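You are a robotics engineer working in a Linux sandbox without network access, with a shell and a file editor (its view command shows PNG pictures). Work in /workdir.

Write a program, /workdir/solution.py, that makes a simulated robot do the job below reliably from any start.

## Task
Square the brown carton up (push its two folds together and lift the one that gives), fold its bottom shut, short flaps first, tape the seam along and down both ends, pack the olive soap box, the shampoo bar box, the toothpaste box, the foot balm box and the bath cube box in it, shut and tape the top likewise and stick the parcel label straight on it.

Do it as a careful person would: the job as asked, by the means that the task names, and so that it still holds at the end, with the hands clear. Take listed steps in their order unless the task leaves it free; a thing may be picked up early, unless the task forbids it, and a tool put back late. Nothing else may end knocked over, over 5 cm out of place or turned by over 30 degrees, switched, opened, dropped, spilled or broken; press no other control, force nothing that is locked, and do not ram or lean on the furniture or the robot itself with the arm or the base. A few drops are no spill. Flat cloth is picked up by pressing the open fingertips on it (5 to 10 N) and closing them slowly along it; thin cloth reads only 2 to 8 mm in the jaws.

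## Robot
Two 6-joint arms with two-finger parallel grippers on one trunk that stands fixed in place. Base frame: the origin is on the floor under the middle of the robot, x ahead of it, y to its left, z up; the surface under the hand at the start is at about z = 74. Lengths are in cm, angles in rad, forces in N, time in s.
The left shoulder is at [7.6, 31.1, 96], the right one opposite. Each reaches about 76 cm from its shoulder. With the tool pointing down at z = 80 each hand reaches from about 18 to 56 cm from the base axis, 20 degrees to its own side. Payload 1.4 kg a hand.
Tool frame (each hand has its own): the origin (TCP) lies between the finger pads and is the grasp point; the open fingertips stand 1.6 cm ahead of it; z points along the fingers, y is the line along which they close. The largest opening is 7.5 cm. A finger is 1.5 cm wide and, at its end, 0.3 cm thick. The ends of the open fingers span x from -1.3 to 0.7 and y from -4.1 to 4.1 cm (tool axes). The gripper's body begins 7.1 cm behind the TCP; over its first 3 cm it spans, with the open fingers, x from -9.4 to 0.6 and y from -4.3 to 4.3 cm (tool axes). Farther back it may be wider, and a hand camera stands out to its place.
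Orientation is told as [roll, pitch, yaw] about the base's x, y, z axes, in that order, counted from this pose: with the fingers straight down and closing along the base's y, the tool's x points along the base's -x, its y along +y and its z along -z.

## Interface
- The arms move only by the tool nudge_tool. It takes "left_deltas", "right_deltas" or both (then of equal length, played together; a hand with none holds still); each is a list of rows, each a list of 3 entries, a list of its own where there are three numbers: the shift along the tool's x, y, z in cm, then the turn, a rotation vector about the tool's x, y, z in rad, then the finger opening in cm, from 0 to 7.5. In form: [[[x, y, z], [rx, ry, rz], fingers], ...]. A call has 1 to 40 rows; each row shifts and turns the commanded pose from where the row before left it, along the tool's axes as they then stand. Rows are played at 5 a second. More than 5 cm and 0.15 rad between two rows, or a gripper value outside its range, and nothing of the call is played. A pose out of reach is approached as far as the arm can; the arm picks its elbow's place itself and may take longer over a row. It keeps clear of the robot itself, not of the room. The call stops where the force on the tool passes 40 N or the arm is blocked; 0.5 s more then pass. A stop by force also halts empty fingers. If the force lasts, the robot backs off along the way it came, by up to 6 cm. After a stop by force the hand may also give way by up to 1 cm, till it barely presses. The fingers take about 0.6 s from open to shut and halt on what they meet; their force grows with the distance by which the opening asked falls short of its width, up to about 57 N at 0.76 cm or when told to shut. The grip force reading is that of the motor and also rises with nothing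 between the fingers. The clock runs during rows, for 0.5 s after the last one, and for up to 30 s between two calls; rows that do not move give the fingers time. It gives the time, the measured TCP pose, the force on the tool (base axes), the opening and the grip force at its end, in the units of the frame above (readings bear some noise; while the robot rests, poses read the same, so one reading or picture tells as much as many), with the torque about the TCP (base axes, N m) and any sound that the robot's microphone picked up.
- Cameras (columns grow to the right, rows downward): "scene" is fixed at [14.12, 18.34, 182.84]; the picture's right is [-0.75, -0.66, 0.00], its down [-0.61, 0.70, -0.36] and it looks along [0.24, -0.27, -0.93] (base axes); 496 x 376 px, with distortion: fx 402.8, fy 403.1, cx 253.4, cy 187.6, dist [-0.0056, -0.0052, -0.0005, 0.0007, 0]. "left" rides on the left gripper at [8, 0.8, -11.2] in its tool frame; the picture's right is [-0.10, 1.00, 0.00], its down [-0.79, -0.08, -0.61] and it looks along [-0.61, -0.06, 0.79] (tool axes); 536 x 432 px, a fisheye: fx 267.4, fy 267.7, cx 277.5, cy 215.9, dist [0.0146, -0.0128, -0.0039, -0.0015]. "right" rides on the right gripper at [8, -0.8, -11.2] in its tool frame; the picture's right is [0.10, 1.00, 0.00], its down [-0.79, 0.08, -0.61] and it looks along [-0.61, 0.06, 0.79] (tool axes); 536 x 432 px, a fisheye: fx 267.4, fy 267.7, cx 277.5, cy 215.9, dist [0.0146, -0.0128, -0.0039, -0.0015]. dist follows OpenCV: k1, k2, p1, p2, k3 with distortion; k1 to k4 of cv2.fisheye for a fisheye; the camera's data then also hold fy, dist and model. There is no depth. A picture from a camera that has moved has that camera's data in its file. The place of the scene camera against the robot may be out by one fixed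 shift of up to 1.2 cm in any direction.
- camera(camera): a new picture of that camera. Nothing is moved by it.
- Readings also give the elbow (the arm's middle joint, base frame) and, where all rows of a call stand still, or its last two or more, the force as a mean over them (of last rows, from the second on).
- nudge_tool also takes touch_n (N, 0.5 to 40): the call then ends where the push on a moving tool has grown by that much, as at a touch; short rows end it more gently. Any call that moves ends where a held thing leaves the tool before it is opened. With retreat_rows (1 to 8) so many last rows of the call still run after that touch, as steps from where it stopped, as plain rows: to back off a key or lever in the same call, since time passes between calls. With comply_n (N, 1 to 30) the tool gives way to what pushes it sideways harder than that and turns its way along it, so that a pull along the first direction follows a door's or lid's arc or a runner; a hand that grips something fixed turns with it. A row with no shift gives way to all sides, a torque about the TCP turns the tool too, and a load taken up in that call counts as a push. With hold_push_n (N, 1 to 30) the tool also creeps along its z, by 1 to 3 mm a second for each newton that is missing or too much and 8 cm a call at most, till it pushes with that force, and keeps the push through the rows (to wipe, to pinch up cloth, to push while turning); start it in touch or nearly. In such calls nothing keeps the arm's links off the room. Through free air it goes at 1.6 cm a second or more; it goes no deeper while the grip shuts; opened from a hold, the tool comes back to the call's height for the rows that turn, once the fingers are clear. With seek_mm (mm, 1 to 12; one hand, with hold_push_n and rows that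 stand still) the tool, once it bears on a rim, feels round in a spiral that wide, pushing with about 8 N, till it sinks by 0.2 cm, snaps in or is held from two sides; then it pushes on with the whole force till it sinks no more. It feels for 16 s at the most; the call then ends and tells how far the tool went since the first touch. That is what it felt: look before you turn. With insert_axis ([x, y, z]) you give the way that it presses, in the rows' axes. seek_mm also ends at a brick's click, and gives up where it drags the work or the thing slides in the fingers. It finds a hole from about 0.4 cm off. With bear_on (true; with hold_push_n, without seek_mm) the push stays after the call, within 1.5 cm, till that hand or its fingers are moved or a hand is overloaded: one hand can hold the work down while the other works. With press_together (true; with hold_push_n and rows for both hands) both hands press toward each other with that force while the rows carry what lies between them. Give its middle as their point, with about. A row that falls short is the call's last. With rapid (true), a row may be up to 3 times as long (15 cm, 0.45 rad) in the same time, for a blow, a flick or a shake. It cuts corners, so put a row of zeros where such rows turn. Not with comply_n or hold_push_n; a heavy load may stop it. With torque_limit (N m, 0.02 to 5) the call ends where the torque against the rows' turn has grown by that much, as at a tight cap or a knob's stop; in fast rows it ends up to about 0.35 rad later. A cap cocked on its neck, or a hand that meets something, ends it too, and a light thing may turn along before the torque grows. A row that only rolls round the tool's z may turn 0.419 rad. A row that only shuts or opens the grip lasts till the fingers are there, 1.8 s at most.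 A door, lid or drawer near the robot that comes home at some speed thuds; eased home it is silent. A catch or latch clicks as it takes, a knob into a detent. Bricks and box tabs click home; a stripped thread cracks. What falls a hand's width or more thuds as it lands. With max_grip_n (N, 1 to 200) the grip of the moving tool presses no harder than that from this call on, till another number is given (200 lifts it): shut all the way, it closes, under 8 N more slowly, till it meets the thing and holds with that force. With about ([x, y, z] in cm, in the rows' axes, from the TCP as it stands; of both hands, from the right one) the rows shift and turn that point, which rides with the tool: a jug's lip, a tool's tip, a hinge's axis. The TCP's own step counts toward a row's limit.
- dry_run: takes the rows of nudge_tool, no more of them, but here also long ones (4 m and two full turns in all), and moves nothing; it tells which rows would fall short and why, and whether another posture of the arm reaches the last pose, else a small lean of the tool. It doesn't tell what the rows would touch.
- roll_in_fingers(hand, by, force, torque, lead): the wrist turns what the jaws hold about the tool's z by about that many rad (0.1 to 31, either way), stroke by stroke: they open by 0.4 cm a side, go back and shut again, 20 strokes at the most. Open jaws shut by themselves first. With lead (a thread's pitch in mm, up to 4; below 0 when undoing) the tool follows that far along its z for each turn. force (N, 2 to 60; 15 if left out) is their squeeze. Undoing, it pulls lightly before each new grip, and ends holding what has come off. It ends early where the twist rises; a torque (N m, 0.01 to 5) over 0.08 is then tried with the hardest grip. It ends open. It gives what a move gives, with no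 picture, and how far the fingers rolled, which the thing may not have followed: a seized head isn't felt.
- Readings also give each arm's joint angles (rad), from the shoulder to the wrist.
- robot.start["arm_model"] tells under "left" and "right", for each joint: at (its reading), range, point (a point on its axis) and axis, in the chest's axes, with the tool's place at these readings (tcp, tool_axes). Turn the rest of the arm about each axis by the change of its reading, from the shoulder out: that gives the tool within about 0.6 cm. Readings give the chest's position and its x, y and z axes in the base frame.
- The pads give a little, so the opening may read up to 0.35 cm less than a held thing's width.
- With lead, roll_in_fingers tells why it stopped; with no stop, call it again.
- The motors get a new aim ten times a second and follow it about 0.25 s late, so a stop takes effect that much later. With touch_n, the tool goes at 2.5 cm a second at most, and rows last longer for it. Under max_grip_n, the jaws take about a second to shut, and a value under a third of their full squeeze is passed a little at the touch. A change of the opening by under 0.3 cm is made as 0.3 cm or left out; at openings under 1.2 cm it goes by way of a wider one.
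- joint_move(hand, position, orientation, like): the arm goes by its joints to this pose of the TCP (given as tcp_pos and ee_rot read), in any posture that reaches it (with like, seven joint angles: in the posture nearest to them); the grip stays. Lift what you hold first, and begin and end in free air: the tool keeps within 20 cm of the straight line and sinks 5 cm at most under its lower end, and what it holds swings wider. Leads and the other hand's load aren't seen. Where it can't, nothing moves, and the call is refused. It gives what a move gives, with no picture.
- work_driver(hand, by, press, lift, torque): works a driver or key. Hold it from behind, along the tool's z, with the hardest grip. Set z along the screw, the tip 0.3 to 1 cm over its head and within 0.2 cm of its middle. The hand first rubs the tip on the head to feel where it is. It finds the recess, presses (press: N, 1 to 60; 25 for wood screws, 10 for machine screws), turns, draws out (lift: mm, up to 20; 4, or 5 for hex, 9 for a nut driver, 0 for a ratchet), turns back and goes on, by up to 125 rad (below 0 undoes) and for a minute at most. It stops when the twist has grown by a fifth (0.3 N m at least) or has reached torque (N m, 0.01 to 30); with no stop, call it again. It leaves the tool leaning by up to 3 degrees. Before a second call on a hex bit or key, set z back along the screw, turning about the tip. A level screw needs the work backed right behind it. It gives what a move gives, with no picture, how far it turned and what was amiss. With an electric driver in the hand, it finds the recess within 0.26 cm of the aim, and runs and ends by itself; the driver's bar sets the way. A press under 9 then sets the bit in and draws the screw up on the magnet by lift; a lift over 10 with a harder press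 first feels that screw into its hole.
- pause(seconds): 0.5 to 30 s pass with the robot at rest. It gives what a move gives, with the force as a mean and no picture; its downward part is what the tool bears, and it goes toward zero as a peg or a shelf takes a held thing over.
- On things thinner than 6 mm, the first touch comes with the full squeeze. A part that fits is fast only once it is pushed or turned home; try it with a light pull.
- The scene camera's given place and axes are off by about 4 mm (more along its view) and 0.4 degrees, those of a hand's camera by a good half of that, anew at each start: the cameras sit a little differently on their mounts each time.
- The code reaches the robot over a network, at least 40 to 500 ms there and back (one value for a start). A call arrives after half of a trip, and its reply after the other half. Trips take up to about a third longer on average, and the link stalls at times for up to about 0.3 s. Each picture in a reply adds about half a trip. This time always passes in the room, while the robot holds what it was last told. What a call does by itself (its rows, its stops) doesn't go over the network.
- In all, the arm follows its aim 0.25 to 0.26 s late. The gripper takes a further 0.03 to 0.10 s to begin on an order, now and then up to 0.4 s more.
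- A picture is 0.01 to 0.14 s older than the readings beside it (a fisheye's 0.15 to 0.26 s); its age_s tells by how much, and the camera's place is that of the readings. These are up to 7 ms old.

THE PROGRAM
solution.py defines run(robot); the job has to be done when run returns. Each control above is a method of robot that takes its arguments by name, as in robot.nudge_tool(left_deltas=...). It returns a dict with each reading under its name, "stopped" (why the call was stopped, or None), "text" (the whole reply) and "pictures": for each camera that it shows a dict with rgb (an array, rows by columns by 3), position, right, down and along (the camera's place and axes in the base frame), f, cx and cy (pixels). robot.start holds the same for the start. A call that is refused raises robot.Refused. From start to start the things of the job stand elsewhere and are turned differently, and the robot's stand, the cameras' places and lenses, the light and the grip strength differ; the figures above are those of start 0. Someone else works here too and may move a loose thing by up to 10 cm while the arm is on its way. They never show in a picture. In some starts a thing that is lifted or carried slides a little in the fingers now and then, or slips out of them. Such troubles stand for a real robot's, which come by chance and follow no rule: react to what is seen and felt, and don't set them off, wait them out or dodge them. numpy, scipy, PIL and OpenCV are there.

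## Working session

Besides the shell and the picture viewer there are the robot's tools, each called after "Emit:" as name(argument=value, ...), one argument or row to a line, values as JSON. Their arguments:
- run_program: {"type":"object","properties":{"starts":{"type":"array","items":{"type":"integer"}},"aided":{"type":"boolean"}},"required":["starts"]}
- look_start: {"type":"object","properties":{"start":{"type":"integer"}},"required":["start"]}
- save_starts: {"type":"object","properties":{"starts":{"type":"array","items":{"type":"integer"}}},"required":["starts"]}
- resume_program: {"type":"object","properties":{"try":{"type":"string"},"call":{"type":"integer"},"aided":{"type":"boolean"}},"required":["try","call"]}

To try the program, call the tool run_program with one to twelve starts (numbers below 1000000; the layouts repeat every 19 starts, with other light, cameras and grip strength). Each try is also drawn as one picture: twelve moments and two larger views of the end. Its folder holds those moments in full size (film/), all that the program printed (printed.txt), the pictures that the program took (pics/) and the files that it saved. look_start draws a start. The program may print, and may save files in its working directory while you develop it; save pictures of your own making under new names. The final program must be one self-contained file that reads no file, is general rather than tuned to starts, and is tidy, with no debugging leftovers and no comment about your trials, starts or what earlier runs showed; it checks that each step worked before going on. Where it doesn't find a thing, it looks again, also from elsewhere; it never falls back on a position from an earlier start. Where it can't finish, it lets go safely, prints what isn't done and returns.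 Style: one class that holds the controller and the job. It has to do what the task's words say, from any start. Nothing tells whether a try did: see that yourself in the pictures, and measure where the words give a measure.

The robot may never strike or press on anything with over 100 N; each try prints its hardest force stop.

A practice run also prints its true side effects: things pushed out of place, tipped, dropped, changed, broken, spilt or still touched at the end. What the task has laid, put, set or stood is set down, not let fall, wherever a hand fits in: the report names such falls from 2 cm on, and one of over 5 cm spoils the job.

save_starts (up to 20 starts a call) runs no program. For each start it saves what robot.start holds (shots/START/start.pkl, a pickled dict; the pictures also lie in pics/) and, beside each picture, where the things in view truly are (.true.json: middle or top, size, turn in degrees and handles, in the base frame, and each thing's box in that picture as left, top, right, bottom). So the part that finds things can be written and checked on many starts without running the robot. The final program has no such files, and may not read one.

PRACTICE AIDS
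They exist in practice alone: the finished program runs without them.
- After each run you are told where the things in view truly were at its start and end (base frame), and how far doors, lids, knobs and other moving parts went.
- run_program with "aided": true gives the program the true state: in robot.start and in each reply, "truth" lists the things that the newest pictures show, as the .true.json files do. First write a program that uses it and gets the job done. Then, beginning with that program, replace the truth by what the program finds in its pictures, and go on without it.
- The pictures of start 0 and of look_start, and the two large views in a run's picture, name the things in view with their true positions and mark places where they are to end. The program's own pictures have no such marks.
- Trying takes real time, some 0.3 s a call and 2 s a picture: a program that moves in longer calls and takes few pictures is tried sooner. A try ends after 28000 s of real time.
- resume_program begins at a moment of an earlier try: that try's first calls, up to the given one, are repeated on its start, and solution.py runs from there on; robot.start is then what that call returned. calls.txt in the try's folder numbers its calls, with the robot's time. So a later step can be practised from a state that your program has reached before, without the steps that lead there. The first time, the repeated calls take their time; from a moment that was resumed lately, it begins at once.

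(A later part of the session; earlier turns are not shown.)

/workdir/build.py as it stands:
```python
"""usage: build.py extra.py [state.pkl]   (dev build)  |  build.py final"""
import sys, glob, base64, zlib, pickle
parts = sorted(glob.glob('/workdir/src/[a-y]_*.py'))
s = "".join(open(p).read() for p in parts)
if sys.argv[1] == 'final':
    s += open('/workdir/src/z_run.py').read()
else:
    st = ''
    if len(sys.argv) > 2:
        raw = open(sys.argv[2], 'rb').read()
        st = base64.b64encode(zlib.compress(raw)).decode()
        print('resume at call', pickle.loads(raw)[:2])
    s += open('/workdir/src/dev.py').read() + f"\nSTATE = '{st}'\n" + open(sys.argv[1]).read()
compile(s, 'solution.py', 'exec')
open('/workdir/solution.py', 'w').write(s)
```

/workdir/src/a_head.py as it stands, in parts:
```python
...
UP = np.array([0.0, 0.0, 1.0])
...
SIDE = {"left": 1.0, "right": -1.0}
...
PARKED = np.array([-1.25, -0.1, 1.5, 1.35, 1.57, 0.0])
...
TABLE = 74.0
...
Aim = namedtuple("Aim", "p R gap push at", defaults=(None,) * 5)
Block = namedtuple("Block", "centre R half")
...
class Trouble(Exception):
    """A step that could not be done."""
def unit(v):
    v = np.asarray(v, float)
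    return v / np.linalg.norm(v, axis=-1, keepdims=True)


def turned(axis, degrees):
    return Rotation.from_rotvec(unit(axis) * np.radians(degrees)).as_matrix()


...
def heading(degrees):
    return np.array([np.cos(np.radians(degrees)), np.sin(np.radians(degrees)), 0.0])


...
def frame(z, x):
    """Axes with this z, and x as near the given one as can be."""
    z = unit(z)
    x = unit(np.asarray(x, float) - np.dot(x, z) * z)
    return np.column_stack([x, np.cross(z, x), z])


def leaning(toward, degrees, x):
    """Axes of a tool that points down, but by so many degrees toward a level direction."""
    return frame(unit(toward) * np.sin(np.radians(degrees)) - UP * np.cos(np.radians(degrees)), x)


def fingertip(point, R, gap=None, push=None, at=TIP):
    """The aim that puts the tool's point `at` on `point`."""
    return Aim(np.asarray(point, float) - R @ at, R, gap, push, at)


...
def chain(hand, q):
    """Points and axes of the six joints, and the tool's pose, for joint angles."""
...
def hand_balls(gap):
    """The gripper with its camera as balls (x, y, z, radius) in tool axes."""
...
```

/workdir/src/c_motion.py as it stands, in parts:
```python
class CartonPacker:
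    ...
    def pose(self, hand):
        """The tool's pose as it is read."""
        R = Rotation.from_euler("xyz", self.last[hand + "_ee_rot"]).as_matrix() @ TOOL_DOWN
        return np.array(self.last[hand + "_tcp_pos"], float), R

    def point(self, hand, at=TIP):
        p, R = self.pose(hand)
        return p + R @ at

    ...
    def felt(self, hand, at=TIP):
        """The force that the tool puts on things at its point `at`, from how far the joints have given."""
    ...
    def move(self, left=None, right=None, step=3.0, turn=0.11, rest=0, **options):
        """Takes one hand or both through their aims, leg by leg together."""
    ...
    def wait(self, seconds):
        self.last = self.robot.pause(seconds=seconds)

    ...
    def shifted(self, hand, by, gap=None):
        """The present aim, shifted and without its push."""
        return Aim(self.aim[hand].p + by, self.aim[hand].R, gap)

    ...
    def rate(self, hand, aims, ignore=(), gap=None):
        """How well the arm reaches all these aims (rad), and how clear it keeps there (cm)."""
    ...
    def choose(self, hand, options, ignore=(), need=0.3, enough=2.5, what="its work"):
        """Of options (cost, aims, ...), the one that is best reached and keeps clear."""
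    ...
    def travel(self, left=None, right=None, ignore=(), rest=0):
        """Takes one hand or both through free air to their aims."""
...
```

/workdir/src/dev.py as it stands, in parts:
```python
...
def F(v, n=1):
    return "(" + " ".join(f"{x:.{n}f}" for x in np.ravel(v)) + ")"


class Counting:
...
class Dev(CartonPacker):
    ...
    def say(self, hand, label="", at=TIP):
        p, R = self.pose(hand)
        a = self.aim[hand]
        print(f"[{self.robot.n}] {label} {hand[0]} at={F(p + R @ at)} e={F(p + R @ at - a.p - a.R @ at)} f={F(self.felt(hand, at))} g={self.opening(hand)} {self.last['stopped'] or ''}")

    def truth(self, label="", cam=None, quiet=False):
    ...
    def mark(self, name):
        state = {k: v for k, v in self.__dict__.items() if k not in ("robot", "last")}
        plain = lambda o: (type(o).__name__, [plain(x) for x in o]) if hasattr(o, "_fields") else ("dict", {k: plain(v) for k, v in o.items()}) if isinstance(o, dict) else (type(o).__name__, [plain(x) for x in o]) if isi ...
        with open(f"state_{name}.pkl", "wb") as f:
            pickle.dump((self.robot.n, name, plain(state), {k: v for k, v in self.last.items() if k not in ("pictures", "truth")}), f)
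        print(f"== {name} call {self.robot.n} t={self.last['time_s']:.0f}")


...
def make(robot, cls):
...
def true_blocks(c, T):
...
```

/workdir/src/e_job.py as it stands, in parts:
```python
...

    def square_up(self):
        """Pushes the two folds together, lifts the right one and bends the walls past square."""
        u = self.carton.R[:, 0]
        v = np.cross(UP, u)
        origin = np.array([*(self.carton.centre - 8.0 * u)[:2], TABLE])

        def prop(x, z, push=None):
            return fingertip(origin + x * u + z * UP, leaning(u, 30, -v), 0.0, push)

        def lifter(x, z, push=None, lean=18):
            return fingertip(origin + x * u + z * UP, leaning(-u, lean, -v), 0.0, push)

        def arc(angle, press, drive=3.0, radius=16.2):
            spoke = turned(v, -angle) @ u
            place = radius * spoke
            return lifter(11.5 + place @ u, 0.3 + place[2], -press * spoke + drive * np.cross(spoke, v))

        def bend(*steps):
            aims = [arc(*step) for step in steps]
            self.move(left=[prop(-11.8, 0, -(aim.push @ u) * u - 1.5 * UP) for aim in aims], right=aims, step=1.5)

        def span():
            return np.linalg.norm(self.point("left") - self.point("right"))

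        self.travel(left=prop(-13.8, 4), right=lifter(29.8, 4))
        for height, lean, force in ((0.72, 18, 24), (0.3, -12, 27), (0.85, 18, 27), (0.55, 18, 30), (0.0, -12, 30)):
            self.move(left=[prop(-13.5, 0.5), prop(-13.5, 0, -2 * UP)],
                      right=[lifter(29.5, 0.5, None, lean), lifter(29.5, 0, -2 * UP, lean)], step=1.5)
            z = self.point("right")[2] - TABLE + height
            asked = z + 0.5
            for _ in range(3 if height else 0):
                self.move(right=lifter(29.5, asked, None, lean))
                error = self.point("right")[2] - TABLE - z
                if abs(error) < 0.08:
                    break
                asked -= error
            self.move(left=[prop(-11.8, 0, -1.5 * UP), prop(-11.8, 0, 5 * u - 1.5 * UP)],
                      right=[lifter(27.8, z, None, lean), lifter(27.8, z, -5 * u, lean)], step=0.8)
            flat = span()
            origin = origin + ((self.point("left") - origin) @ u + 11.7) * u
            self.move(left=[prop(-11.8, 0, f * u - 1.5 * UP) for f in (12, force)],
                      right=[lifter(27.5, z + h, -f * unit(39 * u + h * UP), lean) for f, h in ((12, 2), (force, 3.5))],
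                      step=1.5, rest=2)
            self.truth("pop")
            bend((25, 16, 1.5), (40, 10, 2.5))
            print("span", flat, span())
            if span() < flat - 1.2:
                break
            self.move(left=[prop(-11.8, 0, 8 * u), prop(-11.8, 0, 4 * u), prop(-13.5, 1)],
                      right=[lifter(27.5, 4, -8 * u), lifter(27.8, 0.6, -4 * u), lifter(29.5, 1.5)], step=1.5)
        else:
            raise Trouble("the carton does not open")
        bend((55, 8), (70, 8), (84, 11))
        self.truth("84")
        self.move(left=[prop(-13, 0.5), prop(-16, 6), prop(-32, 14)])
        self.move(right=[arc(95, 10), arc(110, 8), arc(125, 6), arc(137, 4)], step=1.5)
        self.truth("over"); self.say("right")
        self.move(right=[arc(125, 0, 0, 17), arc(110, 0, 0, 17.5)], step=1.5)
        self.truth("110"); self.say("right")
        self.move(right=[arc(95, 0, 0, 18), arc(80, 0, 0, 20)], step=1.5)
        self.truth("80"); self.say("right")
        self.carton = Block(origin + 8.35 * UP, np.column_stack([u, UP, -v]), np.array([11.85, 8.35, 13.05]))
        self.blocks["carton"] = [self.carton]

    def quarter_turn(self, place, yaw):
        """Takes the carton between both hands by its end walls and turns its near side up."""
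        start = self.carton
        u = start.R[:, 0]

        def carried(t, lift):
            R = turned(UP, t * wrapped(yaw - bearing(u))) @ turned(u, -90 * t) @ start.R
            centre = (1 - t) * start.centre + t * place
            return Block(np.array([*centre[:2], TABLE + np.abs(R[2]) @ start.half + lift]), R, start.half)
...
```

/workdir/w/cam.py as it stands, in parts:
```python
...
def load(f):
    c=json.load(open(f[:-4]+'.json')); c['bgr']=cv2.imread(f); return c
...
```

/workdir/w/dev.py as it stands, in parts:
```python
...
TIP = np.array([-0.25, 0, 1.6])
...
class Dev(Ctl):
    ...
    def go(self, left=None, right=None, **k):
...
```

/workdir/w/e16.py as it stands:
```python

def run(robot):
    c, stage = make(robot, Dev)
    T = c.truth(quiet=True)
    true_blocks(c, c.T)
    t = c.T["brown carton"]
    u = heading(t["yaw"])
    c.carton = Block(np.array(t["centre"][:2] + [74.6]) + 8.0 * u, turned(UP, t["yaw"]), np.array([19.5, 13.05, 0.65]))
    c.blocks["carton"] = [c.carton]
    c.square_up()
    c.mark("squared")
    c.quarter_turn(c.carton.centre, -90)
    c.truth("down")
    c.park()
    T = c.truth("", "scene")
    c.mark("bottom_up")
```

```bash
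cd /workdir; python3 - <<'E'
s=open('src/e_job.py').read()
a=s.index("    def square_up"); b=s.index("    def quarter_turn")
new='''    def square_up(self):
        """Pushes the two folds together, lifts the right one and bends the walls past square."""
        u = self.carton.R[:, 0]
        v = np.cross(UP, u)
        fold = {hand: np.array([*(self.carton.centre - 19.5 * side * u)[:2], TABLE]) for hand, side in SIDE.items()}

        def prop(out, z=0.0, push=None, lean=30):
            return fingertip(fold["left"] - out * u + z * UP, leaning(u, lean, -v), 0.0, push)

        def lifter(out, z, push=None, lean=18):
            return fingertip(fold["right"] + out * u + z * UP, leaning(-u, lean, -v), 0.0, push)

        def arc(angle, press, drive=3.0, radius=16.1):
            spoke = turned(v, -angle) @ u
            return lifter(radius * spoke @ u - 16.1, 0.3 + radius * spoke[2], drive * np.cross(spoke, v) - press * spoke)

        def bend(*steps):
            aims = [arc(*step) for step in steps]
            self.move(left=[prop(0, 0, max(-aim.push @ u, 2) * u - 1.5 * UP, np.interp(step[0], [55, 85], [30, 39]))
                            for step, aim in zip(steps, aims)], right=aims, step=1.5)

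        def span():
            return np.linalg.norm(self.point("left") - self.point("right"))

        self.travel(left=prop(2.3, 4), right=lifter(2.3, 4))
        for height, lean, force in ((0.72, 18, 24), (0.3, -12, 27), (0.85, 18, 27), (0.55, 18, 30), (0.0, -12, 30)):
            self.move(left=[prop(2, 0.5), prop(2, 0, -2 * UP)],
                      right=[lifter(2, 0.5, None, lean), lifter(2, 0, -2 * UP, lean)], step=1.5)
            z = self.point("right")[2] - TABLE + height
            asked = z + 0.5
            for _ in range(3 if height else 0):
                self.move(right=lifter(2, asked, None, lean))
                error = self.point("right")[2] - TABLE - z
                if abs(error) < 0.08:
                    break
                asked -= error
            self.move(left=[prop(0, 0, -1.5 * UP), prop(0, 0, 6 * u - 1.5 * UP)],
                      right=[lifter(0, z, None, lean), lifter(0, z, -6 * u, lean)], step=0.8)
            flat = span()
            for hand in SIDE:
                fold[hand] += (self.point(hand) - fold[hand]) @ u * u
            self.move(left=[prop(0, 0, f * u - 1.5 * UP) for f in (12, force)],
                      right=[lifter(-0.2, z + h, -f * unit(39 * u + h * UP), lean) for f, h in ((12, 2), (force, 3.5))],
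                      step=1.5, rest=2)
            self.truth("pop")
            bend((25, 16, 1.5), (40, 10, 2.5))
            print("span", flat, span())
            if span() < flat - 1.2:
                break
            self.move(left=[prop(0, 0, 8 * u), prop(0, 0, 4 * u), prop(2, 1)],
                      right=[lifter(-0.3, 4, -8 * u), lifter(0, 0.6, -4 * u), lifter(2, 1.5)], step=1.5)
        else:
            raise Trouble("the carton does not open")
        bend((55, 8), (70, 8), (85, 11), (97, 15))
        self.truth("97"); self.say("left"); self.say("right")
        self.move(left=[prop(2, 0.5, None, 39), prop(7, 6, None, 39), prop(19, 14)])
        self.move(right=[arc(110, 10), arc(125, 7), arc(137, 5)], step=1.5)
        self.truth("over"); self.say("right")
        self.move(right=[arc(125, 0, 0, 17), arc(110, 0, 0, 17.5)], step=1.5)
        self.truth("110"); self.say("right")
        self.move(right=[arc(95, 0, 0, 18), arc(80, 0, 0, 20)], step=1.5)
        self.truth("80"); self.say("right")
        origin = (fold["left"] + fold["right"]) / 2 - 8.0 * u
        self.carton = Block(origin + 8.35 * UP, np.column_stack([u, UP, -v]), np.array([11.85, 8.35, 13.05]))
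        self.blocks["carton"] = [self.carton]

'''
open('src/e_job.py','w').write(s[:a]+new+s[b:])
E
python3 build.py w/e16.py
```

```text
(no output)
```

Emit:
run_program(
  starts=[9],
  aided=true,
)

```text
start 9: the program ran to its end; ended at 55 s after 29 calls; force stops 0; side effects: none; picture: runs/027_start9/film.png
truly, at the start (base frame, cm): brown carton middle [43.5, -4.0, 74.2], turned -92.0 degrees; olive soap box middle [64.8, 28.6, 75.5], turned 84.0 degrees; brown carton inside top [39.1, -3.8, 82.3], turned -92.0 degrees; shampoo bar box middle [45.2, 16.5, 75.5], turned 61.0 degrees; toothpaste box middle [48.1, 35.6, 75.5], turned -96.0 degrees; foot balm box middle [54.1, 23.3, 75.8], turned -109.0 degrees; bath cube box middle [32.2, 35.6, 75.6], turned 62.0 degrees; parcel label middle [69.4, -31.8, 81.5], turned -66.0 degrees; brown carton back bottom flap middle [33.8, -19.6, 75.1], turned to 0.0 degrees (shut 90.0, open 0.0); brown carton front bottom flap middle [34.4, -3.7, 74.2], turned to 0.0 degrees (shut 90.0, open 0.0); brown carton left bottom flap middle [34.9, -0.2, 74.8], turned to 0.0 degrees (shut 90.0, open 0.0); brown carton back wall middle [42.9, -20.0, 75.1], turned to 178.0 degrees (shut 90.0, open 0.0); brown carton left wall middle [43.7, -0.5, 74.8], turned to 2.0 degrees (shut 90.0, open 0.0); brown carton back top flap middle [52.1, -20.3, 75.1], turned to 0.0 degrees (shut 90.0, open 0.0); brown carton front top flap middle [52.6, -4.3, 74.2], turned to 0.0 degrees (shut 90.0, open 0.0); brown carton left top flap middle [52.4, -0.8, 74.8], turned to 0.0 degrees (shut 90.0, open 0.0)
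truly, at the end (base frame, cm): brown carton middle [33.3, 3.0, 87.1], turned -92.0 degrees; olive soap box middle [64.8, 28.6, 75.5], turned 84.0 degrees; brown carton inside top [41.5, 2.6, 91.6], turned -92.0 degrees; shampoo bar box middle [44.8, 21.6, 75.5], turned 88.0 degrees; toothpaste box middle [48.1, 35.6, 75.5], turned -96.0 degrees; foot balm box middle [54.1, 23.3, 75.8], turned -109.0 degrees; bath cube box middle [32.2, 35.6, 75.6], turned 62.0 degrees; parcel label middle [69.4, -31.8, 81.5], turned -66.0 degrees
truly, parts that move: brown carton back bottom flap turns from 90 (shut) to 0 (open) degrees: 0 at the start, 0 to 0 on the way, -0 at the end; brown carton front bottom flap turns from 90 (shut) to 0 (open) degrees: 0 at the start, 0 to 0 on the way, 0 at the end; brown carton left bottom flap turns from 90 (shut) to 0 (open) degrees: 0 at the start, 0 to 0 on the way, -0 at the end; brown carton back wall turns from 90 (shut) to 0 (open) degrees: 178 at the start, 64.5 to 178 on the way, 132 at the end; brown carton left wall turns from 90 (shut) to 0 (open) degrees: 2 at the start, 2 to 115.5 on the way, 48 at the end; brown carton back top flap turns from 90 (shut) to 0 (open) degrees: 0 at the start, 0 to 0.1 on the way, 0.1 at the end; brown carton front top flap turns from 90 (shut) to 0 (open) degrees: 0 at the start, 0 to 1.9 on the way, 1.9 at the end; brown carton left top flap turns from 90 (shut) to 0 (open) degrees: 0 at the start, -0.3 to 0 on the way, -0.3 at the end
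  T7 pop wall=16  ([43.6, -3.5, 74.2], -92.0, 0) 
span 37.85076753454046 35.716635099346306
  T9 97 wall=101  ([43.7, -3.6, 74.3], -92.0, 1) 
[9]  l at=(44.2 7.3 74.4) e=(0.3 0.2 0.4) f=(-0.4 -3.7 -2.8) g=0.0 
[9]  r at=(43.2 -12.7 90.2) e=(-0.0 -0.0 -0.1) f=(-0.2 1.2 -14.8) g=0.0 
  T11 over wall=116  ([43.9, 2.3, 74.2], -93.0, 0) 
[11]  r at=(42.9 -5.3 83.6) e=(-0.6 -2.4 -1.7) f=(-0.2 1.2 -2.2) g=0.0 
  T12 110 wall=76  ([44.5, 6.9, 74.2], -92.0, 0) 
[12]  r at=(43.4 -8.8 90.3) e=(0.1 -0.1 -0.4) f=(-0.1 -0.1 1.5) g=0.0 
  T13 80 wall=55  ([44.5, 6.9, 74.2], -92.0, 0) 
[13]  r at=(43.0 -18.3 93.5) e=(0.0 -0.1 -0.5) f=(0.2 -0.3 1.9) g=0.0 
== squared call 13 t=27
(32, 30, 1) (np.float64(0.19407761721089156), np.float64(2.2444231702881368))
(32, 20, -1) (np.float64(0.1922660468065207), np.float64(1.956879974531148))
  T17 pinched wall=33 ftf=1 ([42.1, 3.2, 74.6], -85.0, 2) 
[17]  l at=(44.5 7.7 83.9) e=(0.5 -0.2 1.6) f=(0.1 -8.7 -2.4) g=5.51 
[17]  r at=(44.2 -16.5 81.6) e=(-0.1 0.1 -0.2) f=(0.7 7.5 -0.1) g=5.51 
(44.6 7.3 84.3) (43.1 -15.7 82.6) [([41.6, 8.5, 79.2], 30.6), ([43.2, -14.7, 80.2], 30.6)]
(43.5 6.6 86.6) (42.7 -14.9 85.5) [([40.8, 9.2, 81.2], 28.2), ([42.4, -13.9, 83.0], 28.2)]
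(43.1 6.1 89.1) (42.3 -14.8 87.8) [([40.0, 9.3, 84.1], 29.5), ([41.4, -13.9, 85.3], 29.5)]
(43.0 6.0 91.1) (42.3 -14.7 89.4) [([39.8, 9.4, 86.4], 32.6), ([40.7, -13.8, 87.0], 32.6)]
(43.0 5.9 92.0) (42.5 -14.7 90.9) [([39.4, 9.4, 87.7], 33.1), ([40.3, -13.8, 88.6], 33.1)]
(43.0 5.8 92.1) (42.6 -14.7 90.9) [([39.1, 9.4, 88.2], 33.7), ([40.0, -13.8, 88.8], 33.7)]
(43.0 5.9 91.2) (42.7 -14.6 90.3) [([38.7, 9.4, 88.0], 33.9), ([39.7, -13.7, 88.7], 33.9)]
(43.0 5.8 89.7) (42.8 -14.6 88.8) [([38.1, 9.4, 87.2], 33.5), ([39.6, -13.8, 87.7], 33.5)]
  T26 turned wall=34  ([33.8, 4.1, 87.6], -86.0, 93) 
[26]  l at=(43.4 5.4 90.4) e=(-0.1 -2.6 1.5) f=(-0.3 -0.1 0.3) g=5.54 
[26]  r at=(42.6 -15.1 88.1) e=(-0.4 1.5 0.5) f=(-0.3 0.8 0.5) g=5.47 
  T27 down wall=48  ([33.3, 3.0, 87.1], -92.0, 90) 
  T29  wall=0  ([33.3, 3.0, 87.1], -92.0, 90) 
== bottom_up call 29 t=55
```

```bash
cd /workdir
python3 - <<'E'
s=open('src/e_job.py').read()
a=s.index("        bend((55, 8), (70, 8), (85, 11), (97, 15))"); b=s.index("    def quarter_turn")
new='''        bend((55, 8), (70, 8), (86, 9))
        self.truth("86")
        bend((70, 6, 1.5), (55, 4, 0.5))
        self.truth("55")
        self.move(left=[prop(0), prop(2, 1), prop(4, 8)], right=[arc(45, 1, 0), arc(35, 0, 0, 19), arc(35, 0, 0, 20)], step=2)
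        self.truth("rest")
        origin = (fold["left"] + fold["right"]) / 2 - 8.0 * u
        self.carton = Block(origin + 8.35 * UP, np.column_stack([u, UP, -v]), np.array([11.85, 8.35, 13.05]))
        self.blocks["carton"] = [self.carton._replace(centre=self.carton.centre + 6 * u, half=np.array([18, 8.35, 13.05]))]

    def bend_walls(self):
        """Pins the wall that lies on the table by its flap, and pushes the upright walls as far over as they go."""
        u = self.carton.R[:, 0]
        v = np.cross(UP, u)
        origin = np.array([*self.carton.centre[:2], TABLE])
        spot = origin + 2.0 * u - 11.0 * v + 0.3 * UP

        def pin(yaw, slope, roll):
            way = turned(UP, yaw) @ v
            R = leaning(way, 90 - slope, turned(way, roll) @ UP)
            aims = [fingertip(spot - 6 * way + 4 * UP, R, 0.0), fingertip(spot + 1.5 * UP, R, 0.0), fingertip(spot, R, 0.0, -14 * UP)]
            return 0.0, aims, (yaw, slope, roll)

        def sweep(angle, radius=13.5):
            spoke = turned(v, -angle) @ u
            return fingertip(origin + 11.5 * u + radius * spoke - 0.7 * np.cross(spoke, v),
                             leaning(-u, np.interp(angle, [90, 135], [40, 15]), -v), 0.0)

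        self.blocks["carton"] = [Block(origin + 6 * u + 12 * UP, self.carton.R, np.array([22, 5, 13.05]))]
        best = self.choose("left", [pin(yaw, slope, roll) for yaw in (0, -15, -30) for slope in (35, 42, 50)
                                    for roll in (0, 45, -45, 80, -80)], ("table",), what="pin the carton")
        print(best[2], self.rate("left", best[1], ("table",)))
        self.blocks["carton"] = [Block(origin + 6 * u + 8 * UP, self.carton.R, np.array([18, 8, 13.05]))]
        self.travel(left=best[1][0])
        self.move(left=best[1][1:], step=2)
        self.truth("pinned", "scene"); self.say("left")
        self.move(right=[sweep(30, 18), sweep(35, 15.5), sweep(50, 14), sweep(70), sweep(90), sweep(110), sweep(125), sweep(140)], step=2)
        self.truth("over"); self.say("left"); self.say("right")
        self.move(right=[sweep(120), sweep(100), sweep(75), sweep(60, 17)], step=2)
        self.truth("back")
        self.wait(3)
        self.truth("3 s")
        self.move(right=[sweep(75), sweep(90), sweep(110), sweep(125), sweep(145)], step=2)
        self.wait(4)
        self.truth("over"); self.say("left"); self.say("right")
        self.move(right=[sweep(120), sweep(100), sweep(75), sweep(60, 17)], step=2)
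        self.truth("back")
        self.move(left=best[1][1::-1], step=2)
        self.truth("free")
        self.blocks["carton"] = [self.carton]

'''
open('src/e_job.py','w').write(s[:a]+new+s[b:])
E
sed -i 's/    c.mark("squared")/    c.mark("opened")\n    c.bend_walls()\n    c.mark("squared")/' w/e16.py; python3 build.py w/e16.py
```

```text
(no output)
```

Emit:
run_program(
  starts=[9],
  aided=true,
)

```text
start 9: the program crashed; ended at 20 s after 9 calls; force stops 0; side effects: none; picture: runs/028_start9/film.png
truly, at the start (base frame, cm): brown carton middle [43.5, -4.0, 74.2], turned -92.0 degrees; olive soap box middle [64.8, 28.6, 75.5], turned 84.0 degrees; brown carton inside top [39.1, -3.8, 82.3], turned -92.0 degrees; shampoo bar box middle [45.2, 16.5, 75.5], turned 61.0 degrees; toothpaste box middle [48.1, 35.6, 75.5], turned -96.0 degrees; foot balm box middle [54.1, 23.3, 75.8], turned -109.0 degrees; bath cube box middle [32.2, 35.6, 75.6], turned 62.0 degrees; parcel label middle [69.4, -31.8, 81.5], turned -66.0 degrees; brown carton back bottom flap middle [33.8, -19.6, 75.1], turned to 0.0 degrees (shut 90.0, open 0.0); brown carton front bottom flap middle [34.4, -3.7, 74.2], turned to 0.0 degrees (shut 90.0, open 0.0); brown carton left bottom flap middle [34.9, -0.2, 74.8], turned to 0.0 degrees (shut 90.0, open 0.0); brown carton back wall middle [42.9, -20.0, 75.1], turned to 178.0 degrees (shut 90.0, open 0.0); brown carton left wall middle [43.7, -0.5, 74.8], turned to 2.0 degrees (shut 90.0, open 0.0); brown carton back top flap middle [52.1, -20.3, 75.1], turned to 0.0 degrees (shut 90.0, open 0.0); brown carton front top flap middle [52.6, -4.3, 74.2], turned to 0.0 degrees (shut 90.0, open 0.0); brown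 carton left top flap middle [52.4, -0.8, 74.8], turned to 0.0 degrees (shut 90.0, open 0.0)
truly, at the end (base frame, cm): brown carton middle [43.7, -3.6, 74.2], turned -92.0 degrees; olive soap box middle [64.8, 28.6, 75.5], turned 84.0 degrees; brown carton inside top [39.3, -3.5, 82.3], turned -92.0 degrees; shampoo bar box middle [45.2, 16.5, 75.5], turned 61.0 degrees; toothpaste box middle [48.1, 35.6, 75.5], turned -96.0 degrees; foot balm box middle [54.1, 23.3, 75.8], turned -109.0 degrees; bath cube box middle [32.2, 35.6, 75.6], turned 62.0 degrees; parcel label middle [69.4, -31.8, 81.5], turned -66.0 degrees; brown carton left wall middle [43.9, 0.8, 78.2], turned to 27.4 degrees (shut 90.0, open 0.0); brown carton right wall middle [43.0, -22.3, 77.9], turned to 27.4 degrees (shut 90.0, open 0.0); brown carton left bottom flap middle [35.2, 1.2, 78.2], turned to 0.0 degrees (shut 90.0, open 0.0); brown carton back wall middle [43.2, -17.8, 81.9], turned to 152.6 degrees (shut 90.0, open 0.0); brown carton left top flap middle [52.6, 0.5, 78.2], turned to 0.0 degrees (shut 90.0, open 0.0); brown carton right bottom flap middle [34.3, -22.0, 77.9], turned to -0.0 degrees (shut 90.0, open 0.0); brown carton back bottom flap middle [34.1, -17.5, 81.9], turned to 0.0 degrees (shut 90.0, open 0.0); brown carton back top flap middle [52.3, -18.2, 81.9], turned to 0.0 degrees (shut 90.0, open 0.0)
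truly, parts that move: brown carton back bottom flap turns from 90 (shut) to 0 (open) degrees: 0 at the start, 0 to 0 on the way, 0 at the end; brown carton front bottom flap turns from 90 (shut) to 0 (open) degrees: 0 at the start, 0 to 0 on the way, 0 at the end; brown carton left bottom flap turns from 90 (shut) to 0 (open) degrees: 0 at the start, 0 to 0 on the way, 0 at the end; brown carton back wall turns from 90 (shut) to 0 (open) degrees: 178 at the start, 92.6 to 178 on the way, 152.6 at the end; brown carton left wall turns from 90 (shut) to 0 (open) degrees: 2 at the start, 2 to 87.4 on the way, 27.4 at the end; brown carton back top flap turns from 90 (shut) to 0 (open) degrees: 0 at the start, 0 to 0 on the way, 0 at the end; brown carton front top flap turns from 90 (shut) to 0 (open) degrees: 0 at the start, 0 to 0 on the way, 0 at the end; brown carton left top flap turns from 90 (shut) to 0 (open) degrees: 0 at the start, 0 to 0 on the way, 0 at the end
  T5 pop wall=15  ([43.7, -3.6, 74.2], -92.0, 0) 
span 37.87864958035668 35.71183161835369
  T7 86 wall=87  ([43.8, -3.7, 74.3], -92.0, 1) 
  T8 55 wall=58  ([43.7, -3.7, 74.2], -92.0, 0) 
  T9 rest wall=27  ([43.7, -3.6, 74.2], -92.0, 0) 
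== opened call 9 t=20
Traceback (most recent call last):
  File "solution.py", line 694, in run
    c.bend_walls()
    ~~~~~~~~~~~~^^
  File "solution.py", line 531, in bend_walls
    best = self.choose("left", [pin(yaw, slope, roll) for yaw in (0, -15, -30) for slope in (35, 42, 50)
  File "solution.py", line 356, in choose
    raise Trouble(f"the {hand} hand has no way to {what}")
<run_path>.Trouble: the left hand has no way to pin the carton
```

```bash
cd /workdir; cat > w/off.py <<'E'
"""offline harness: from off import *; c=dummy()"""
import glob, pickle, sys
exec("".join(open(p).read() for p in sorted(glob.glob('/workdir/src/[a-y]_*.py'))) + open('/workdir/src/dev.py').read())
class Fake:
    Refused = RuntimeError
    def __init__(s, start=0): s.start = pickle.load(open(f'/workdir/shots/{start}/start.pkl','rb'))
def dummy(start=0):
    c = Dev(Counting(Fake(start), 0))
    for h in SIDE: c.aim[h] = Aim(*chain(h, PARKED)[2:], 0.0, np.zeros(3), TIP)
    return c
E
cat > w/s3.py <<'E'
from off import *
c=dummy()
u=heading(-90); v=np.cross(UP,u)
for x0 in (42,44):
  origin=np.array([x0,-4,74.])
  c.blocks["carton"]=[Block(origin+14*UP,np.column_stack([u,UP,-v]),np.array([24,3.7,13.05]))]
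  res=[]
  for us in (-3,0):
    spot=origin+us*u-11.0*v+0.3*UP
    for yaw in (15,0,-15,-30,-45):
      for slope in (35,42,50,58):
        for roll in (0,45,-45,80,-80,120,-120,180):
            way=turned(UP,yaw)@v
            z=way*np.cos(np.radians(slope))-UP*np.sin(np.radians(slope))
            R=turned(z,roll)@frame(z,UP)
            aims=[fingertip(spot-4*way+5*UP,R,0.0),fingertip(spot,R,0.0,-14*UP)]
            r,cl=c.rate("left",aims,("table","arm"))
            b=hand_balls(0); low=((aims[1].p+b[:,:3]@R.T)[:,2]-b[:,3])[b[:,2]<-0.5].min()-74
            res.append((round(min(r*10,cl,low*2),2),round(r,2),round(cl,1),round(low,1),us,yaw,slope,roll))
  for r in sorted(res)[::-1][:6]: print(x0,*r)
E
cd w; python3 s3.py
```

```text
42 -0.19 0.47 -0.2 1.1 0 -45 42 -120
42 -0.19 0.36 -0.2 1.1 -3 -45 42 -120
42 -0.6 0.65 -0.6 1.2 0 15 50 -80
42 -0.6 0.65 -0.6 1.2 -3 15 50 -80
42 -0.73 0.74 -0.7 1.4 0 -30 50 -120
42 -0.73 0.62 -0.7 1.4 -3 -30 50 -120
44 0.06 0.65 0.1 1.1 0 -30 42 -120
44 0.06 0.53 0.1 1.1 -3 -30 42 -120
44 -0.19 0.51 -0.2 1.1 0 -45 42 -120
44 -0.19 0.39 -0.2 1.1 -3 -45 42 -120
44 -0.28 0.65 -0.3 1.2 0 15 50 -80
44 -0.28 0.65 -0.3 1.2 -3 15 50 -80
```

```bash
cd /workdir; python3 - <<'E'
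s=open('src/e_job.py').read()
a=s.index("        bend((55, 8), (70, 8), (86, 9))"); b=s.index("    def quarter_turn")
new='''        def fork(angle, press, drive=3.0, back=0.0):
            spoke = turned(v, -angle) @ u
            R = leaning(-u, np.interp(angle, [90, 135], [42, 22]), -v)
            depth = np.interp(angle, [45, 90, 135], [3.5, 2.0, 0.8]) - back
            return fingertip(fold["right"] - 16.1 * u + 0.3 * UP + 16.3 * spoke, R, 4.5,
                             drive * np.cross(spoke, v) - press * spoke, TIP - [0, 0, depth])

        def propped(*aims):
            self.move(left=[prop(0, 0, max(-aim.push @ u, 2) * u - 1.5 * UP, 39) for aim in aims], right=aims, step=1.5)

        propped(arc(55, 8)._replace(), arc(70, 6))
        a = arc(72, 4)
        R = fork(72, 0).R
        propped(fingertip(a.p + a.R @ TIP, R, 0.0, a.push))
        self.truth("notch"); self.say("right")
        propped(fingertip(a.p + a.R @ TIP, R, 4.5, a.push))
        self.truth("opened"); self.say("right")
        propped(fork(75, 8), fork(88, 10), fork(100, 12))
        self.truth("100"); self.say("right", at=self.aim["right"].at)
        self.move(left=[prop(2, 0.5, None, 39), prop(7, 6, None, 39), prop(19, 14)])
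        self.truth("left gone", "scene")
        for k in range(3):
            self.move(right=[fork(110, 10), fork(125, 7), fork(137, 6)], step=1.5)
            if k == 1: self.wait(5)
            self.truth("over"); self.say("right", at=self.aim["right"].at)
            self.move(right=[fork(125, 1, 1), fork(110, 0, 0, 0.7), fork(90, 0, 0, 1.2), fork(75, 0, 0, 2.5), fork(70, 0, 0, 4)], step=1.5)
            self.truth("back"); self.say("right", at=self.aim["right"].at)
            if k < 2:
                self.move(right=[fork(75, 0, 0, 0.5), fork(85, 9, 2), fork(100, 14)], step=1.5)
        self.move(right=self.shifted("right", 4 * u + 4 * UP))
        self.truth("free")
        origin = (fold["left"] + fold["right"]) / 2 - 8.0 * u
        self.carton = Block(origin + 8.35 * UP, np.column_stack([u, UP, -v]), np.array([11.85, 8.35, 13.05]))
        self.blocks["carton"] = [self.carton]

'''
open('src/e_job.py','w').write(s[:a]+new+s[b:])
s=open('w/e16.py').read()
s=s.replace('''    c.mark("opened")
    c.bend_walls()
''','''    t = c.T["brown carton"]
    c.carton = c.carton._replace(centre=np.array(t["centre"][:2] + [82.35]) + 8 * np.cos(np.radians(c.T["left wall"]["now"])) * u)
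''')
open('w/e16.py','w').write(s)
E
python3 build.py w/e16.py
```

```text
(no output)
```

Emit:
run_program(
  starts=[9],
  aided=true,
)

```text
start 9: the program ran to its end; ended at 83 s after 38 calls; force stops 0; side effects: none; picture: runs/029_start9/film.png
truly, at the start (base frame, cm): brown carton middle [43.5, -4.0, 74.2], turned -92.0 degrees; olive soap box middle [64.8, 28.6, 75.5], turned 84.0 degrees; brown carton inside top [39.1, -3.8, 82.3], turned -92.0 degrees; shampoo bar box middle [45.2, 16.5, 75.5], turned 61.0 degrees; toothpaste box middle [48.1, 35.6, 75.5], turned -96.0 degrees; foot balm box middle [54.1, 23.3, 75.8], turned -109.0 degrees; bath cube box middle [32.2, 35.6, 75.6], turned 62.0 degrees; parcel label middle [69.4, -31.8, 81.5], turned -66.0 degrees; brown carton back bottom flap middle [33.8, -19.6, 75.1], turned to 0.0 degrees (shut 90.0, open 0.0); brown carton front bottom flap middle [34.4, -3.7, 74.2], turned to 0.0 degrees (shut 90.0, open 0.0); brown carton left bottom flap middle [34.9, -0.2, 74.8], turned to 0.0 degrees (shut 90.0, open 0.0); brown carton back wall middle [42.9, -20.0, 75.1], turned to 178.0 degrees (shut 90.0, open 0.0); brown carton left wall middle [43.7, -0.5, 74.8], turned to 2.0 degrees (shut 90.0, open 0.0); brown carton back top flap middle [52.1, -20.3, 75.1], turned to 0.0 degrees (shut 90.0, open 0.0); brown carton front top flap middle [52.6, -4.3, 74.2], turned to 0.0 degrees (shut 90.0, open 0.0); brown carton left top flap middle [52.4, -0.8, 74.8], turned to 0.0 degrees (shut 90.0, open 0.0)
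truly, at the end (base frame, cm): brown carton middle [40.4, 8.4, 75.4], turned -89.0 degrees; olive soap box middle [64.8, 28.6, 75.5], turned 84.0 degrees; brown carton inside top [35.9, 7.4, 83.5], turned -89.0 degrees; shampoo bar box middle [45.0, 22.8, 75.5], turned 84.0 degrees; toothpaste box middle [48.1, 35.6, 75.5], turned -96.0 degrees; foot balm box middle [54.1, 23.3, 75.8], turned -109.0 degrees; bath cube box middle [32.2, 35.6, 75.6], turned 62.0 degrees; parcel label middle [69.4, -31.8, 81.5], turned -66.0 degrees
truly, parts that move: brown carton back bottom flap turns from 90 (shut) to 0 (open) degrees: 0 at the start, 0 to 0.1 on the way, 0.1 at the end; brown carton front bottom flap turns from 90 (shut) to 0 (open) degrees: 0 at the start, 0 to 0.5 on the way, 0.5 at the end; brown carton left bottom flap turns from 90 (shut) to 0 (open) degrees: 0 at the start, 0 to 0 on the way, -0 at the end; brown carton back wall turns from 90 (shut) to 0 (open) degrees: 178 at the start, 45 to 178 on the way, 136.5 at the end; brown carton left wall turns from 90 (shut) to 0 (open) degrees: 2 at the start, 2 to 135 on the way, 43.5 at the end; brown carton back top flap turns from 90 (shut) to 0 (open) degrees: 0 at the start, 0 to 6.9 on the way, 2.3 at the end; brown carton front top flap turns from 90 (shut) to 0 (open) degrees: 0 at the start, 0 to 0 on the way, 0 at the end; brown carton left top flap turns from 90 (shut) to 0 (open) degrees: 0 at the start, 0 to 1.8 on the way, 1 at the end
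 -2.4) g=4.52 
  T10 100 wall=126 ltf=2 ([43.2, -6.9, 74.6], -94.0, 2) 
[10]  r at=(42.7 -12.6 88.2) e=(-0.6 -0.7 -2.1) f=(-0.3 -0.2 -6.2) g=4.56 
  T12 left gone wall=124  ([43.2, -6.9, 74.2], -94.0, 0) 
  T13 over wall=135  ([44.1, -0.9, 74.2], -95.0, 0) 
[13]  r at=(43.3 -5.0 85.1) e=(-0.2 -2.2 -0.4) f=(-0.1 1.8 -7.8) g=4.52 
  T14 back wall=83 ltf=1 ([44.1, 0.4, 74.2], -95.0, 0) 
[14]  r at=(42.9 -20.3 89.6) e=(-0.1 -0.0 -0.1) f=(-0.0 0.0 0.3) g=4.52 
  T17 over wall=117 ltf=1 ([44.8, 4.9, 74.2], -97.0, 0) 
[17]  r at=(43.0 -5.3 83.2) e=(-0.6 -2.5 -2.3) f=(-0.3 0.4 -1.5) g=4.52 
  T18 back wall=83 ltf=1 ([44.9, 5.8, 74.2], -96.0, 0) 
[18]  r at=(42.8 -20.4 89.5) e=(-0.1 -0.1 -0.1) f=(-0.3 0.0 0.4) g=4.52 
  T20 over wall=103 ltf=1 ([45.0, 7.0, 74.2], -97.0, 0) 
[20]  r at=(42.9 -5.5 83.1) e=(-0.6 -2.6 -2.3) f=(-0.2 0.6 -1.5) g=4.52 
  T21 back wall=83 ltf=1 ([45.1, 7.3, 74.2], -97.0, 0) 
[21]  r at=(42.9 -20.3 89.6) e=(-0.0 0.0 -0.0) f=(-0.2 -0.1 0.4) g=4.52 
  T22 free wall=83 ltf=1 ([45.1, 7.3, 74.2], -97.0, 0) 
== squared call 22 t=54
(25, 15, 1) (np.float64(0.04334594986554419), np.float64(1.8509379018259575))
(40, 30, -1) (np.float64(0.17617289845268536), np.float64(2.5724585449355573))
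  T26 pinched wall=91 ltf=1 ([45.3, 6.5, 74.2], -94.0, 0) 
[26]  l at=(45.4 17.9 82.8) e=(-0.0 -0.2 0.5) f=(0.1 -7.6 -0.6) g=5.47 
[26]  r at=(45.5 -6.4 82.1) e=(-0.2 0.2 0.3) f=(1.6 8.2 -1.2) g=5.51 
(45.8 18.2 82.8) (44.9 -5.8 83.1) [([45.9, 18.2, 82.4], 92.0), ([44.0, -5.0, 82.4], 92.0)]
(45.9 18.1 85.5) (44.6 -5.6 85.8) [([46.1, 18.0, 85.1], 102.2), ([43.4, -5.0, 82.3], 102.2)]
(45.5 17.5 88.2) (44.0 -4.9 88.5) [([46.1, 17.2, 87.7], 114.9), ([42.2, -5.1, 82.2], 114.9)]
(44.9 16.9 89.9) (43.8 -4.5 90.3) [([45.7, 16.6, 89.5], 120.3), ([41.9, -5.2, 82.2], 120.3)]
(44.7 16.7 91.2) (43.9 -4.2 91.6) [([44.4, 16.1, 88.8], 119.9), ([41.7, -6.1, 82.2], 119.9)]
(44.6 16.2 91.6) (44.1 -4.1 91.9) [([42.7, 13.7, 82.4], 85.5), ([41.4, -9.6, 82.3], 85.5)]
(44.7 16.2 91.0) (44.8 -3.8 92.8) [([43.0, 13.7, 82.5], 85.4), ([41.7, -9.6, 82.5], 85.4)]
(44.8 16.2 89.3) (45.8 -3.4 93.7) [([43.3, 14.0, 82.7], 87.6), ([42.0, -9.3, 82.7], 87.6)]
  T35 turned wall=88 btf=7 ltf=1 ([42.1, 2.7, 74.5], -93.0, 4) 
[35]  l at=(45.0 15.9 90.1) e=(-0.1 -2.2 1.2) f=(-0.4 -0.5 -0.2) g=5.47 
[35]  r at=(45.6 -3.8 93.0) e=(1.2 2.8 5.2) f=(-1.9 1.4 -5.4) g=5.51 
  T36 down wall=44 btf=2 ltf=1 rtf=-2 ([40.6, 8.0, 75.5], -89.0, 7) 
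  T38  wall=0  ([40.4, 8.4, 75.4], -89.0, 6) 
== bottom_up call 38 t=82
```

```bash
cd /workdir; head -8 runs/029_start9/printed.txt; cat > w/e17.py <<'E'

def run(robot):
    c, stage = make(robot, Dev)
    T = c.truth(quiet=True)
    true_blocks(c, c.T)
    t = c.T["brown carton"]
    u = heading(t["yaw"]); v = np.cross(UP, u)
    o = np.array(t["centre"][:2] + [75.1])
    RL = leaning(u, 10, -v)
    c.travel(left=fingertip(o - 7 * u + 3 * UP, RL, 0.0), right=fingertip(o + 20 * u + 4 * UP, leaning(-u, 0, -v), 0.0))
    c.truth("", "scene")
    c.move(left=fingertip(o - 7 * u, RL, 0.0, -25 * UP))
    def test(name, R, gap, at=TIP, N=12):
        P = lambda x, z=0, push=None: fingertip(o + x * u + z * UP, R, gap, push, at)
        c.move(right=[P(20, 3), P(20, 0, -N * UP), P(13, 0, -N * UP)], step=1.5)
        f1 = c.felt("right", at); p1 = c.point("right", at)
        c.move(right=P(25, 0, -N * UP), step=1.5)
        f2 = c.felt("right", at); p2 = c.point("right", at)
        print(name, F([f1 @ u, f1[2]]), F([f2 @ u, f2[2]]), "mu %.2f" % ((f2 - f1) @ u / -(f1[2] + f2[2])), F([(p1 - o) @ u, (p2 - o) @ u]), c.truth(quiet=True)["brown carton"]["centre"])
        c.move(right=[Aim(c.pose("right")[0], R), P(20, 3)])
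    P = lambda x: fingertip(o + x * u + 3 * UP, leaning(-u, 0, -v), 0.0)
    c.move(right=P(13)); f1 = c.felt("right"); c.move(right=P(25)); print("air", F(f1), F(c.felt("right")))
    test("vertical", leaning(-u, 0, -v), 0.0)
    test("about x 15", leaning(-u, 15, -v), 0.0)
    test("about x 38", leaning(-u, 38, -v), 0.0)
    test("+x corner", leaning(v, 35, -v), 5.0, np.array([0.5, 0, 1.6]))
    test("-x corner", leaning(-v, 18, -v), 5.0, np.array([-1.1, 0, 1.6]))
    test("+x corner 12", leaning(v, 12, -v), 5.0, np.array([0.5, 0, 1.6]))
    test("vertical open", leaning(v, 0, -v), 5.0)
    c.move(left=fingertip(o - 7 * u + 3 * UP, RL, 0.0))
    test("no pin", leaning(-u, 0, -v), 0.0)
E
python3 build.py w/e17.py
```

```text
  T5 pop wall=15  ([43.7, -3.6, 74.2], -92.0, 0) 
span 37.87864958035668 35.71097461337741
  T8 notch wall=76  ([43.7, -3.6, 74.3], -92.0, 1) 
[8]  r at=(43.2 -19.2 90.3) e=(0.2 0.5 0.7) f=(-0.1 3.6 -4.3) g=0.0 
  T9 opened wall=81  ([43.7, -3.7, 74.5], -92.0, 1) 
[9]  r at=(43.0 -19.3 89.7) e=(0.0 0.4 0.0) f=(-0.1 2.5 -2.4) g=4.52 
  T10 100 wall=126 ltf=2 ([43.2, -6.9, 74.6], -94.0, 2) 
[10]  r at=(42.7 -12.6 88.2) e=(-0.6 -0.7 -2.1) f=(-0.3 -0.2 -6.2) g=4.56 
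```

Emit:
run_program(
  starts=[9],
  aided=true,
)

```text
start 9: the program ran to its end; ended at 69 s after 30 calls; force stops 1, the hardest at 40 N; side effects: none; picture: runs/030_start9/film.png
truly, at the start (base frame, cm): brown carton middle [43.5, -4.0, 74.2], turned -92.0 degrees; olive soap box middle [64.8, 28.6, 75.5], turned 84.0 degrees; brown carton inside top [39.1, -3.8, 82.3], turned -92.0 degrees; shampoo bar box middle [45.2, 16.5, 75.5], turned 61.0 degrees; toothpaste box middle [48.1, 35.6, 75.5], turned -96.0 degrees; foot balm box middle [54.1, 23.3, 75.8], turned -109.0 degrees; bath cube box middle [32.2, 35.6, 75.6], turned 62.0 degrees; parcel label middle [69.4, -31.8, 81.5], turned -66.0 degrees; brown carton back bottom flap middle [33.8, -19.6, 75.1], turned to 0.0 degrees (shut 90.0, open 0.0); brown carton front bottom flap middle [34.4, -3.7, 74.2], turned to 0.0 degrees (shut 90.0, open 0.0); brown carton left bottom flap middle [34.9, -0.2, 74.8], turned to 0.0 degrees (shut 90.0, open 0.0); brown carton back wall middle [42.9, -20.0, 75.1], turned to 178.0 degrees (shut 90.0, open 0.0); brown carton left wall middle [43.7, -0.5, 74.8], turned to 2.0 degrees (shut 90.0, open 0.0); brown carton back top flap middle [52.1, -20.3, 75.1], turned to 0.0 degrees (shut 90.0, open 0.0); brown carton front top flap middle [52.6, -4.3, 74.2], turned to 0.0 degrees (shut 90.0, open 0.0); brown carton left top flap middle [52.4, -0.8, 74.8], turned to 0.0 degrees (shut 90.0, open 0.0)
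truly, at the end (base frame, cm): brown carton middle [43.5, -4.8, 74.2], turned -91.0 degrees; olive soap box middle [64.8, 28.6, 75.5], turned 84.0 degrees; brown carton inside top [39.0, -4.8, 82.3], turned -91.0 degrees; shampoo bar box middle [45.2, 16.5, 75.5], turned 61.0 degrees; toothpaste box middle [48.1, 35.6, 75.5], turned -96.0 degrees; foot balm box middle [54.1, 23.3, 75.8], turned -109.0 degrees; bath cube box middle [32.2, 35.6, 75.6], turned 62.0 degrees; parcel label middle [69.4, -31.8, 81.5], turned -66.0 degrees; brown carton back wall middle [43.3, -20.8, 75.1], turned to 178.0 degrees (shut 90.0, open 0.0); brown carton left wall middle [43.6, -1.3, 74.8], turned to 2.0 degrees (shut 90.0, open 0.0); brown carton back bottom flap middle [34.1, -20.7, 75.1], turned to 0.0 degrees (shut 90.0, open 0.0); brown carton back top flap middle [52.4, -21.0, 75.1], turned to 0.0 degrees (shut 90.0, open 0.0); brown carton left top flap middle [52.3, -1.5, 74.8], turned to -0.0 degrees (shut 90.0, open 0.0); brown carton left bottom flap middle [34.8, -1.2, 74.8], turned to -0.0 degrees (shut 90.0, open 0.0); brown carton front top flap middle [52.6, -5.0, 74.2], turned to 0.0 degrees (shut 90.0, open 0.0); brown carton front bottom flap middle [34.4, -4.7, 74.2], turned to 0.0 degrees (shut 90.0, open 0.0)
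truly, parts that move: brown carton back bottom flap turns from 90 (shut) to 0 (open) degrees: 0 at the start, 0 to 0 on the way, 0 at the end; brown carton front bottom flap turns from 90 (shut) to 0 (open) degrees: 0 at the start, 0 to 0 on the way, 0 at the end; brown carton left bottom flap turns from 90 (shut) to 0 (open) degrees: 0 at the start, 0 to 0 on the way, -0 at the end; brown carton back wall turns from 90 (shut) to 0 (open) degrees: 178 at the start, 178 to 178 on the way, 178 at the end; brown carton left wall turns from 90 (shut) to 0 (open) degrees: 2 at the start, 2 to 2.1 on the way, 2 at the end; brown carton back top flap turns from 90 (shut) to 0 (open) degrees: 0 at the start, 0 to 0 on the way, 0 at the end; brown carton front top flap turns from 90 (shut) to 0 (open) degrees: 0 at the start, 0 to 0 on the way, 0 at the end; brown carton left top flap turns from 90 (shut) to 0 (open) degrees: 0 at the start, 0 to 0 on the way, -0 at the end
  T2  wall=2  ([43.5, -4.0, 74.2], -92.0, 0) 
air (-0.3 0.1 -0.9) (0.2 0.3 1.1)
vertical (-8.2 -12.3) (7.3 -11.4) mu 0.65 (18.6 20.5) [43.5, -4.0, 74.2]
about x 15 (-11.0 -17.4) (6.0 -9.9) mu 0.62 (20.0 21.8) [43.5, -4.0, 74.2]
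about x 38 (-18.3 -27.0) (6.9 -9.6) mu 0.69 (19.8 22.5) [43.5, -3.9, 74.2]
+x corner (-6.4 -26.3) (4.0 -21.7) mu 0.22 (20.0 21.2) [43.5, -4.0, 74.2]
-x corner (-7.3 -13.6) (6.7 -13.1) mu 0.53 (18.1 20.3) [43.4, -4.0, 74.2]
+x corner 12 (-8.6 -15.5) (6.0 -13.2) mu 0.51 (19.6 20.8) [43.4, -4.0, 74.2]
vertical open (-8.2 -14.3) (7.2 -12.4) mu 0.58 (19.0 20.0) [43.4, -3.9, 74.2]
no pin (0.0 0.0) (5.2 -9.9) mu 0.52 (20.2 21.8) [43.5, -4.8, 74.6]
```

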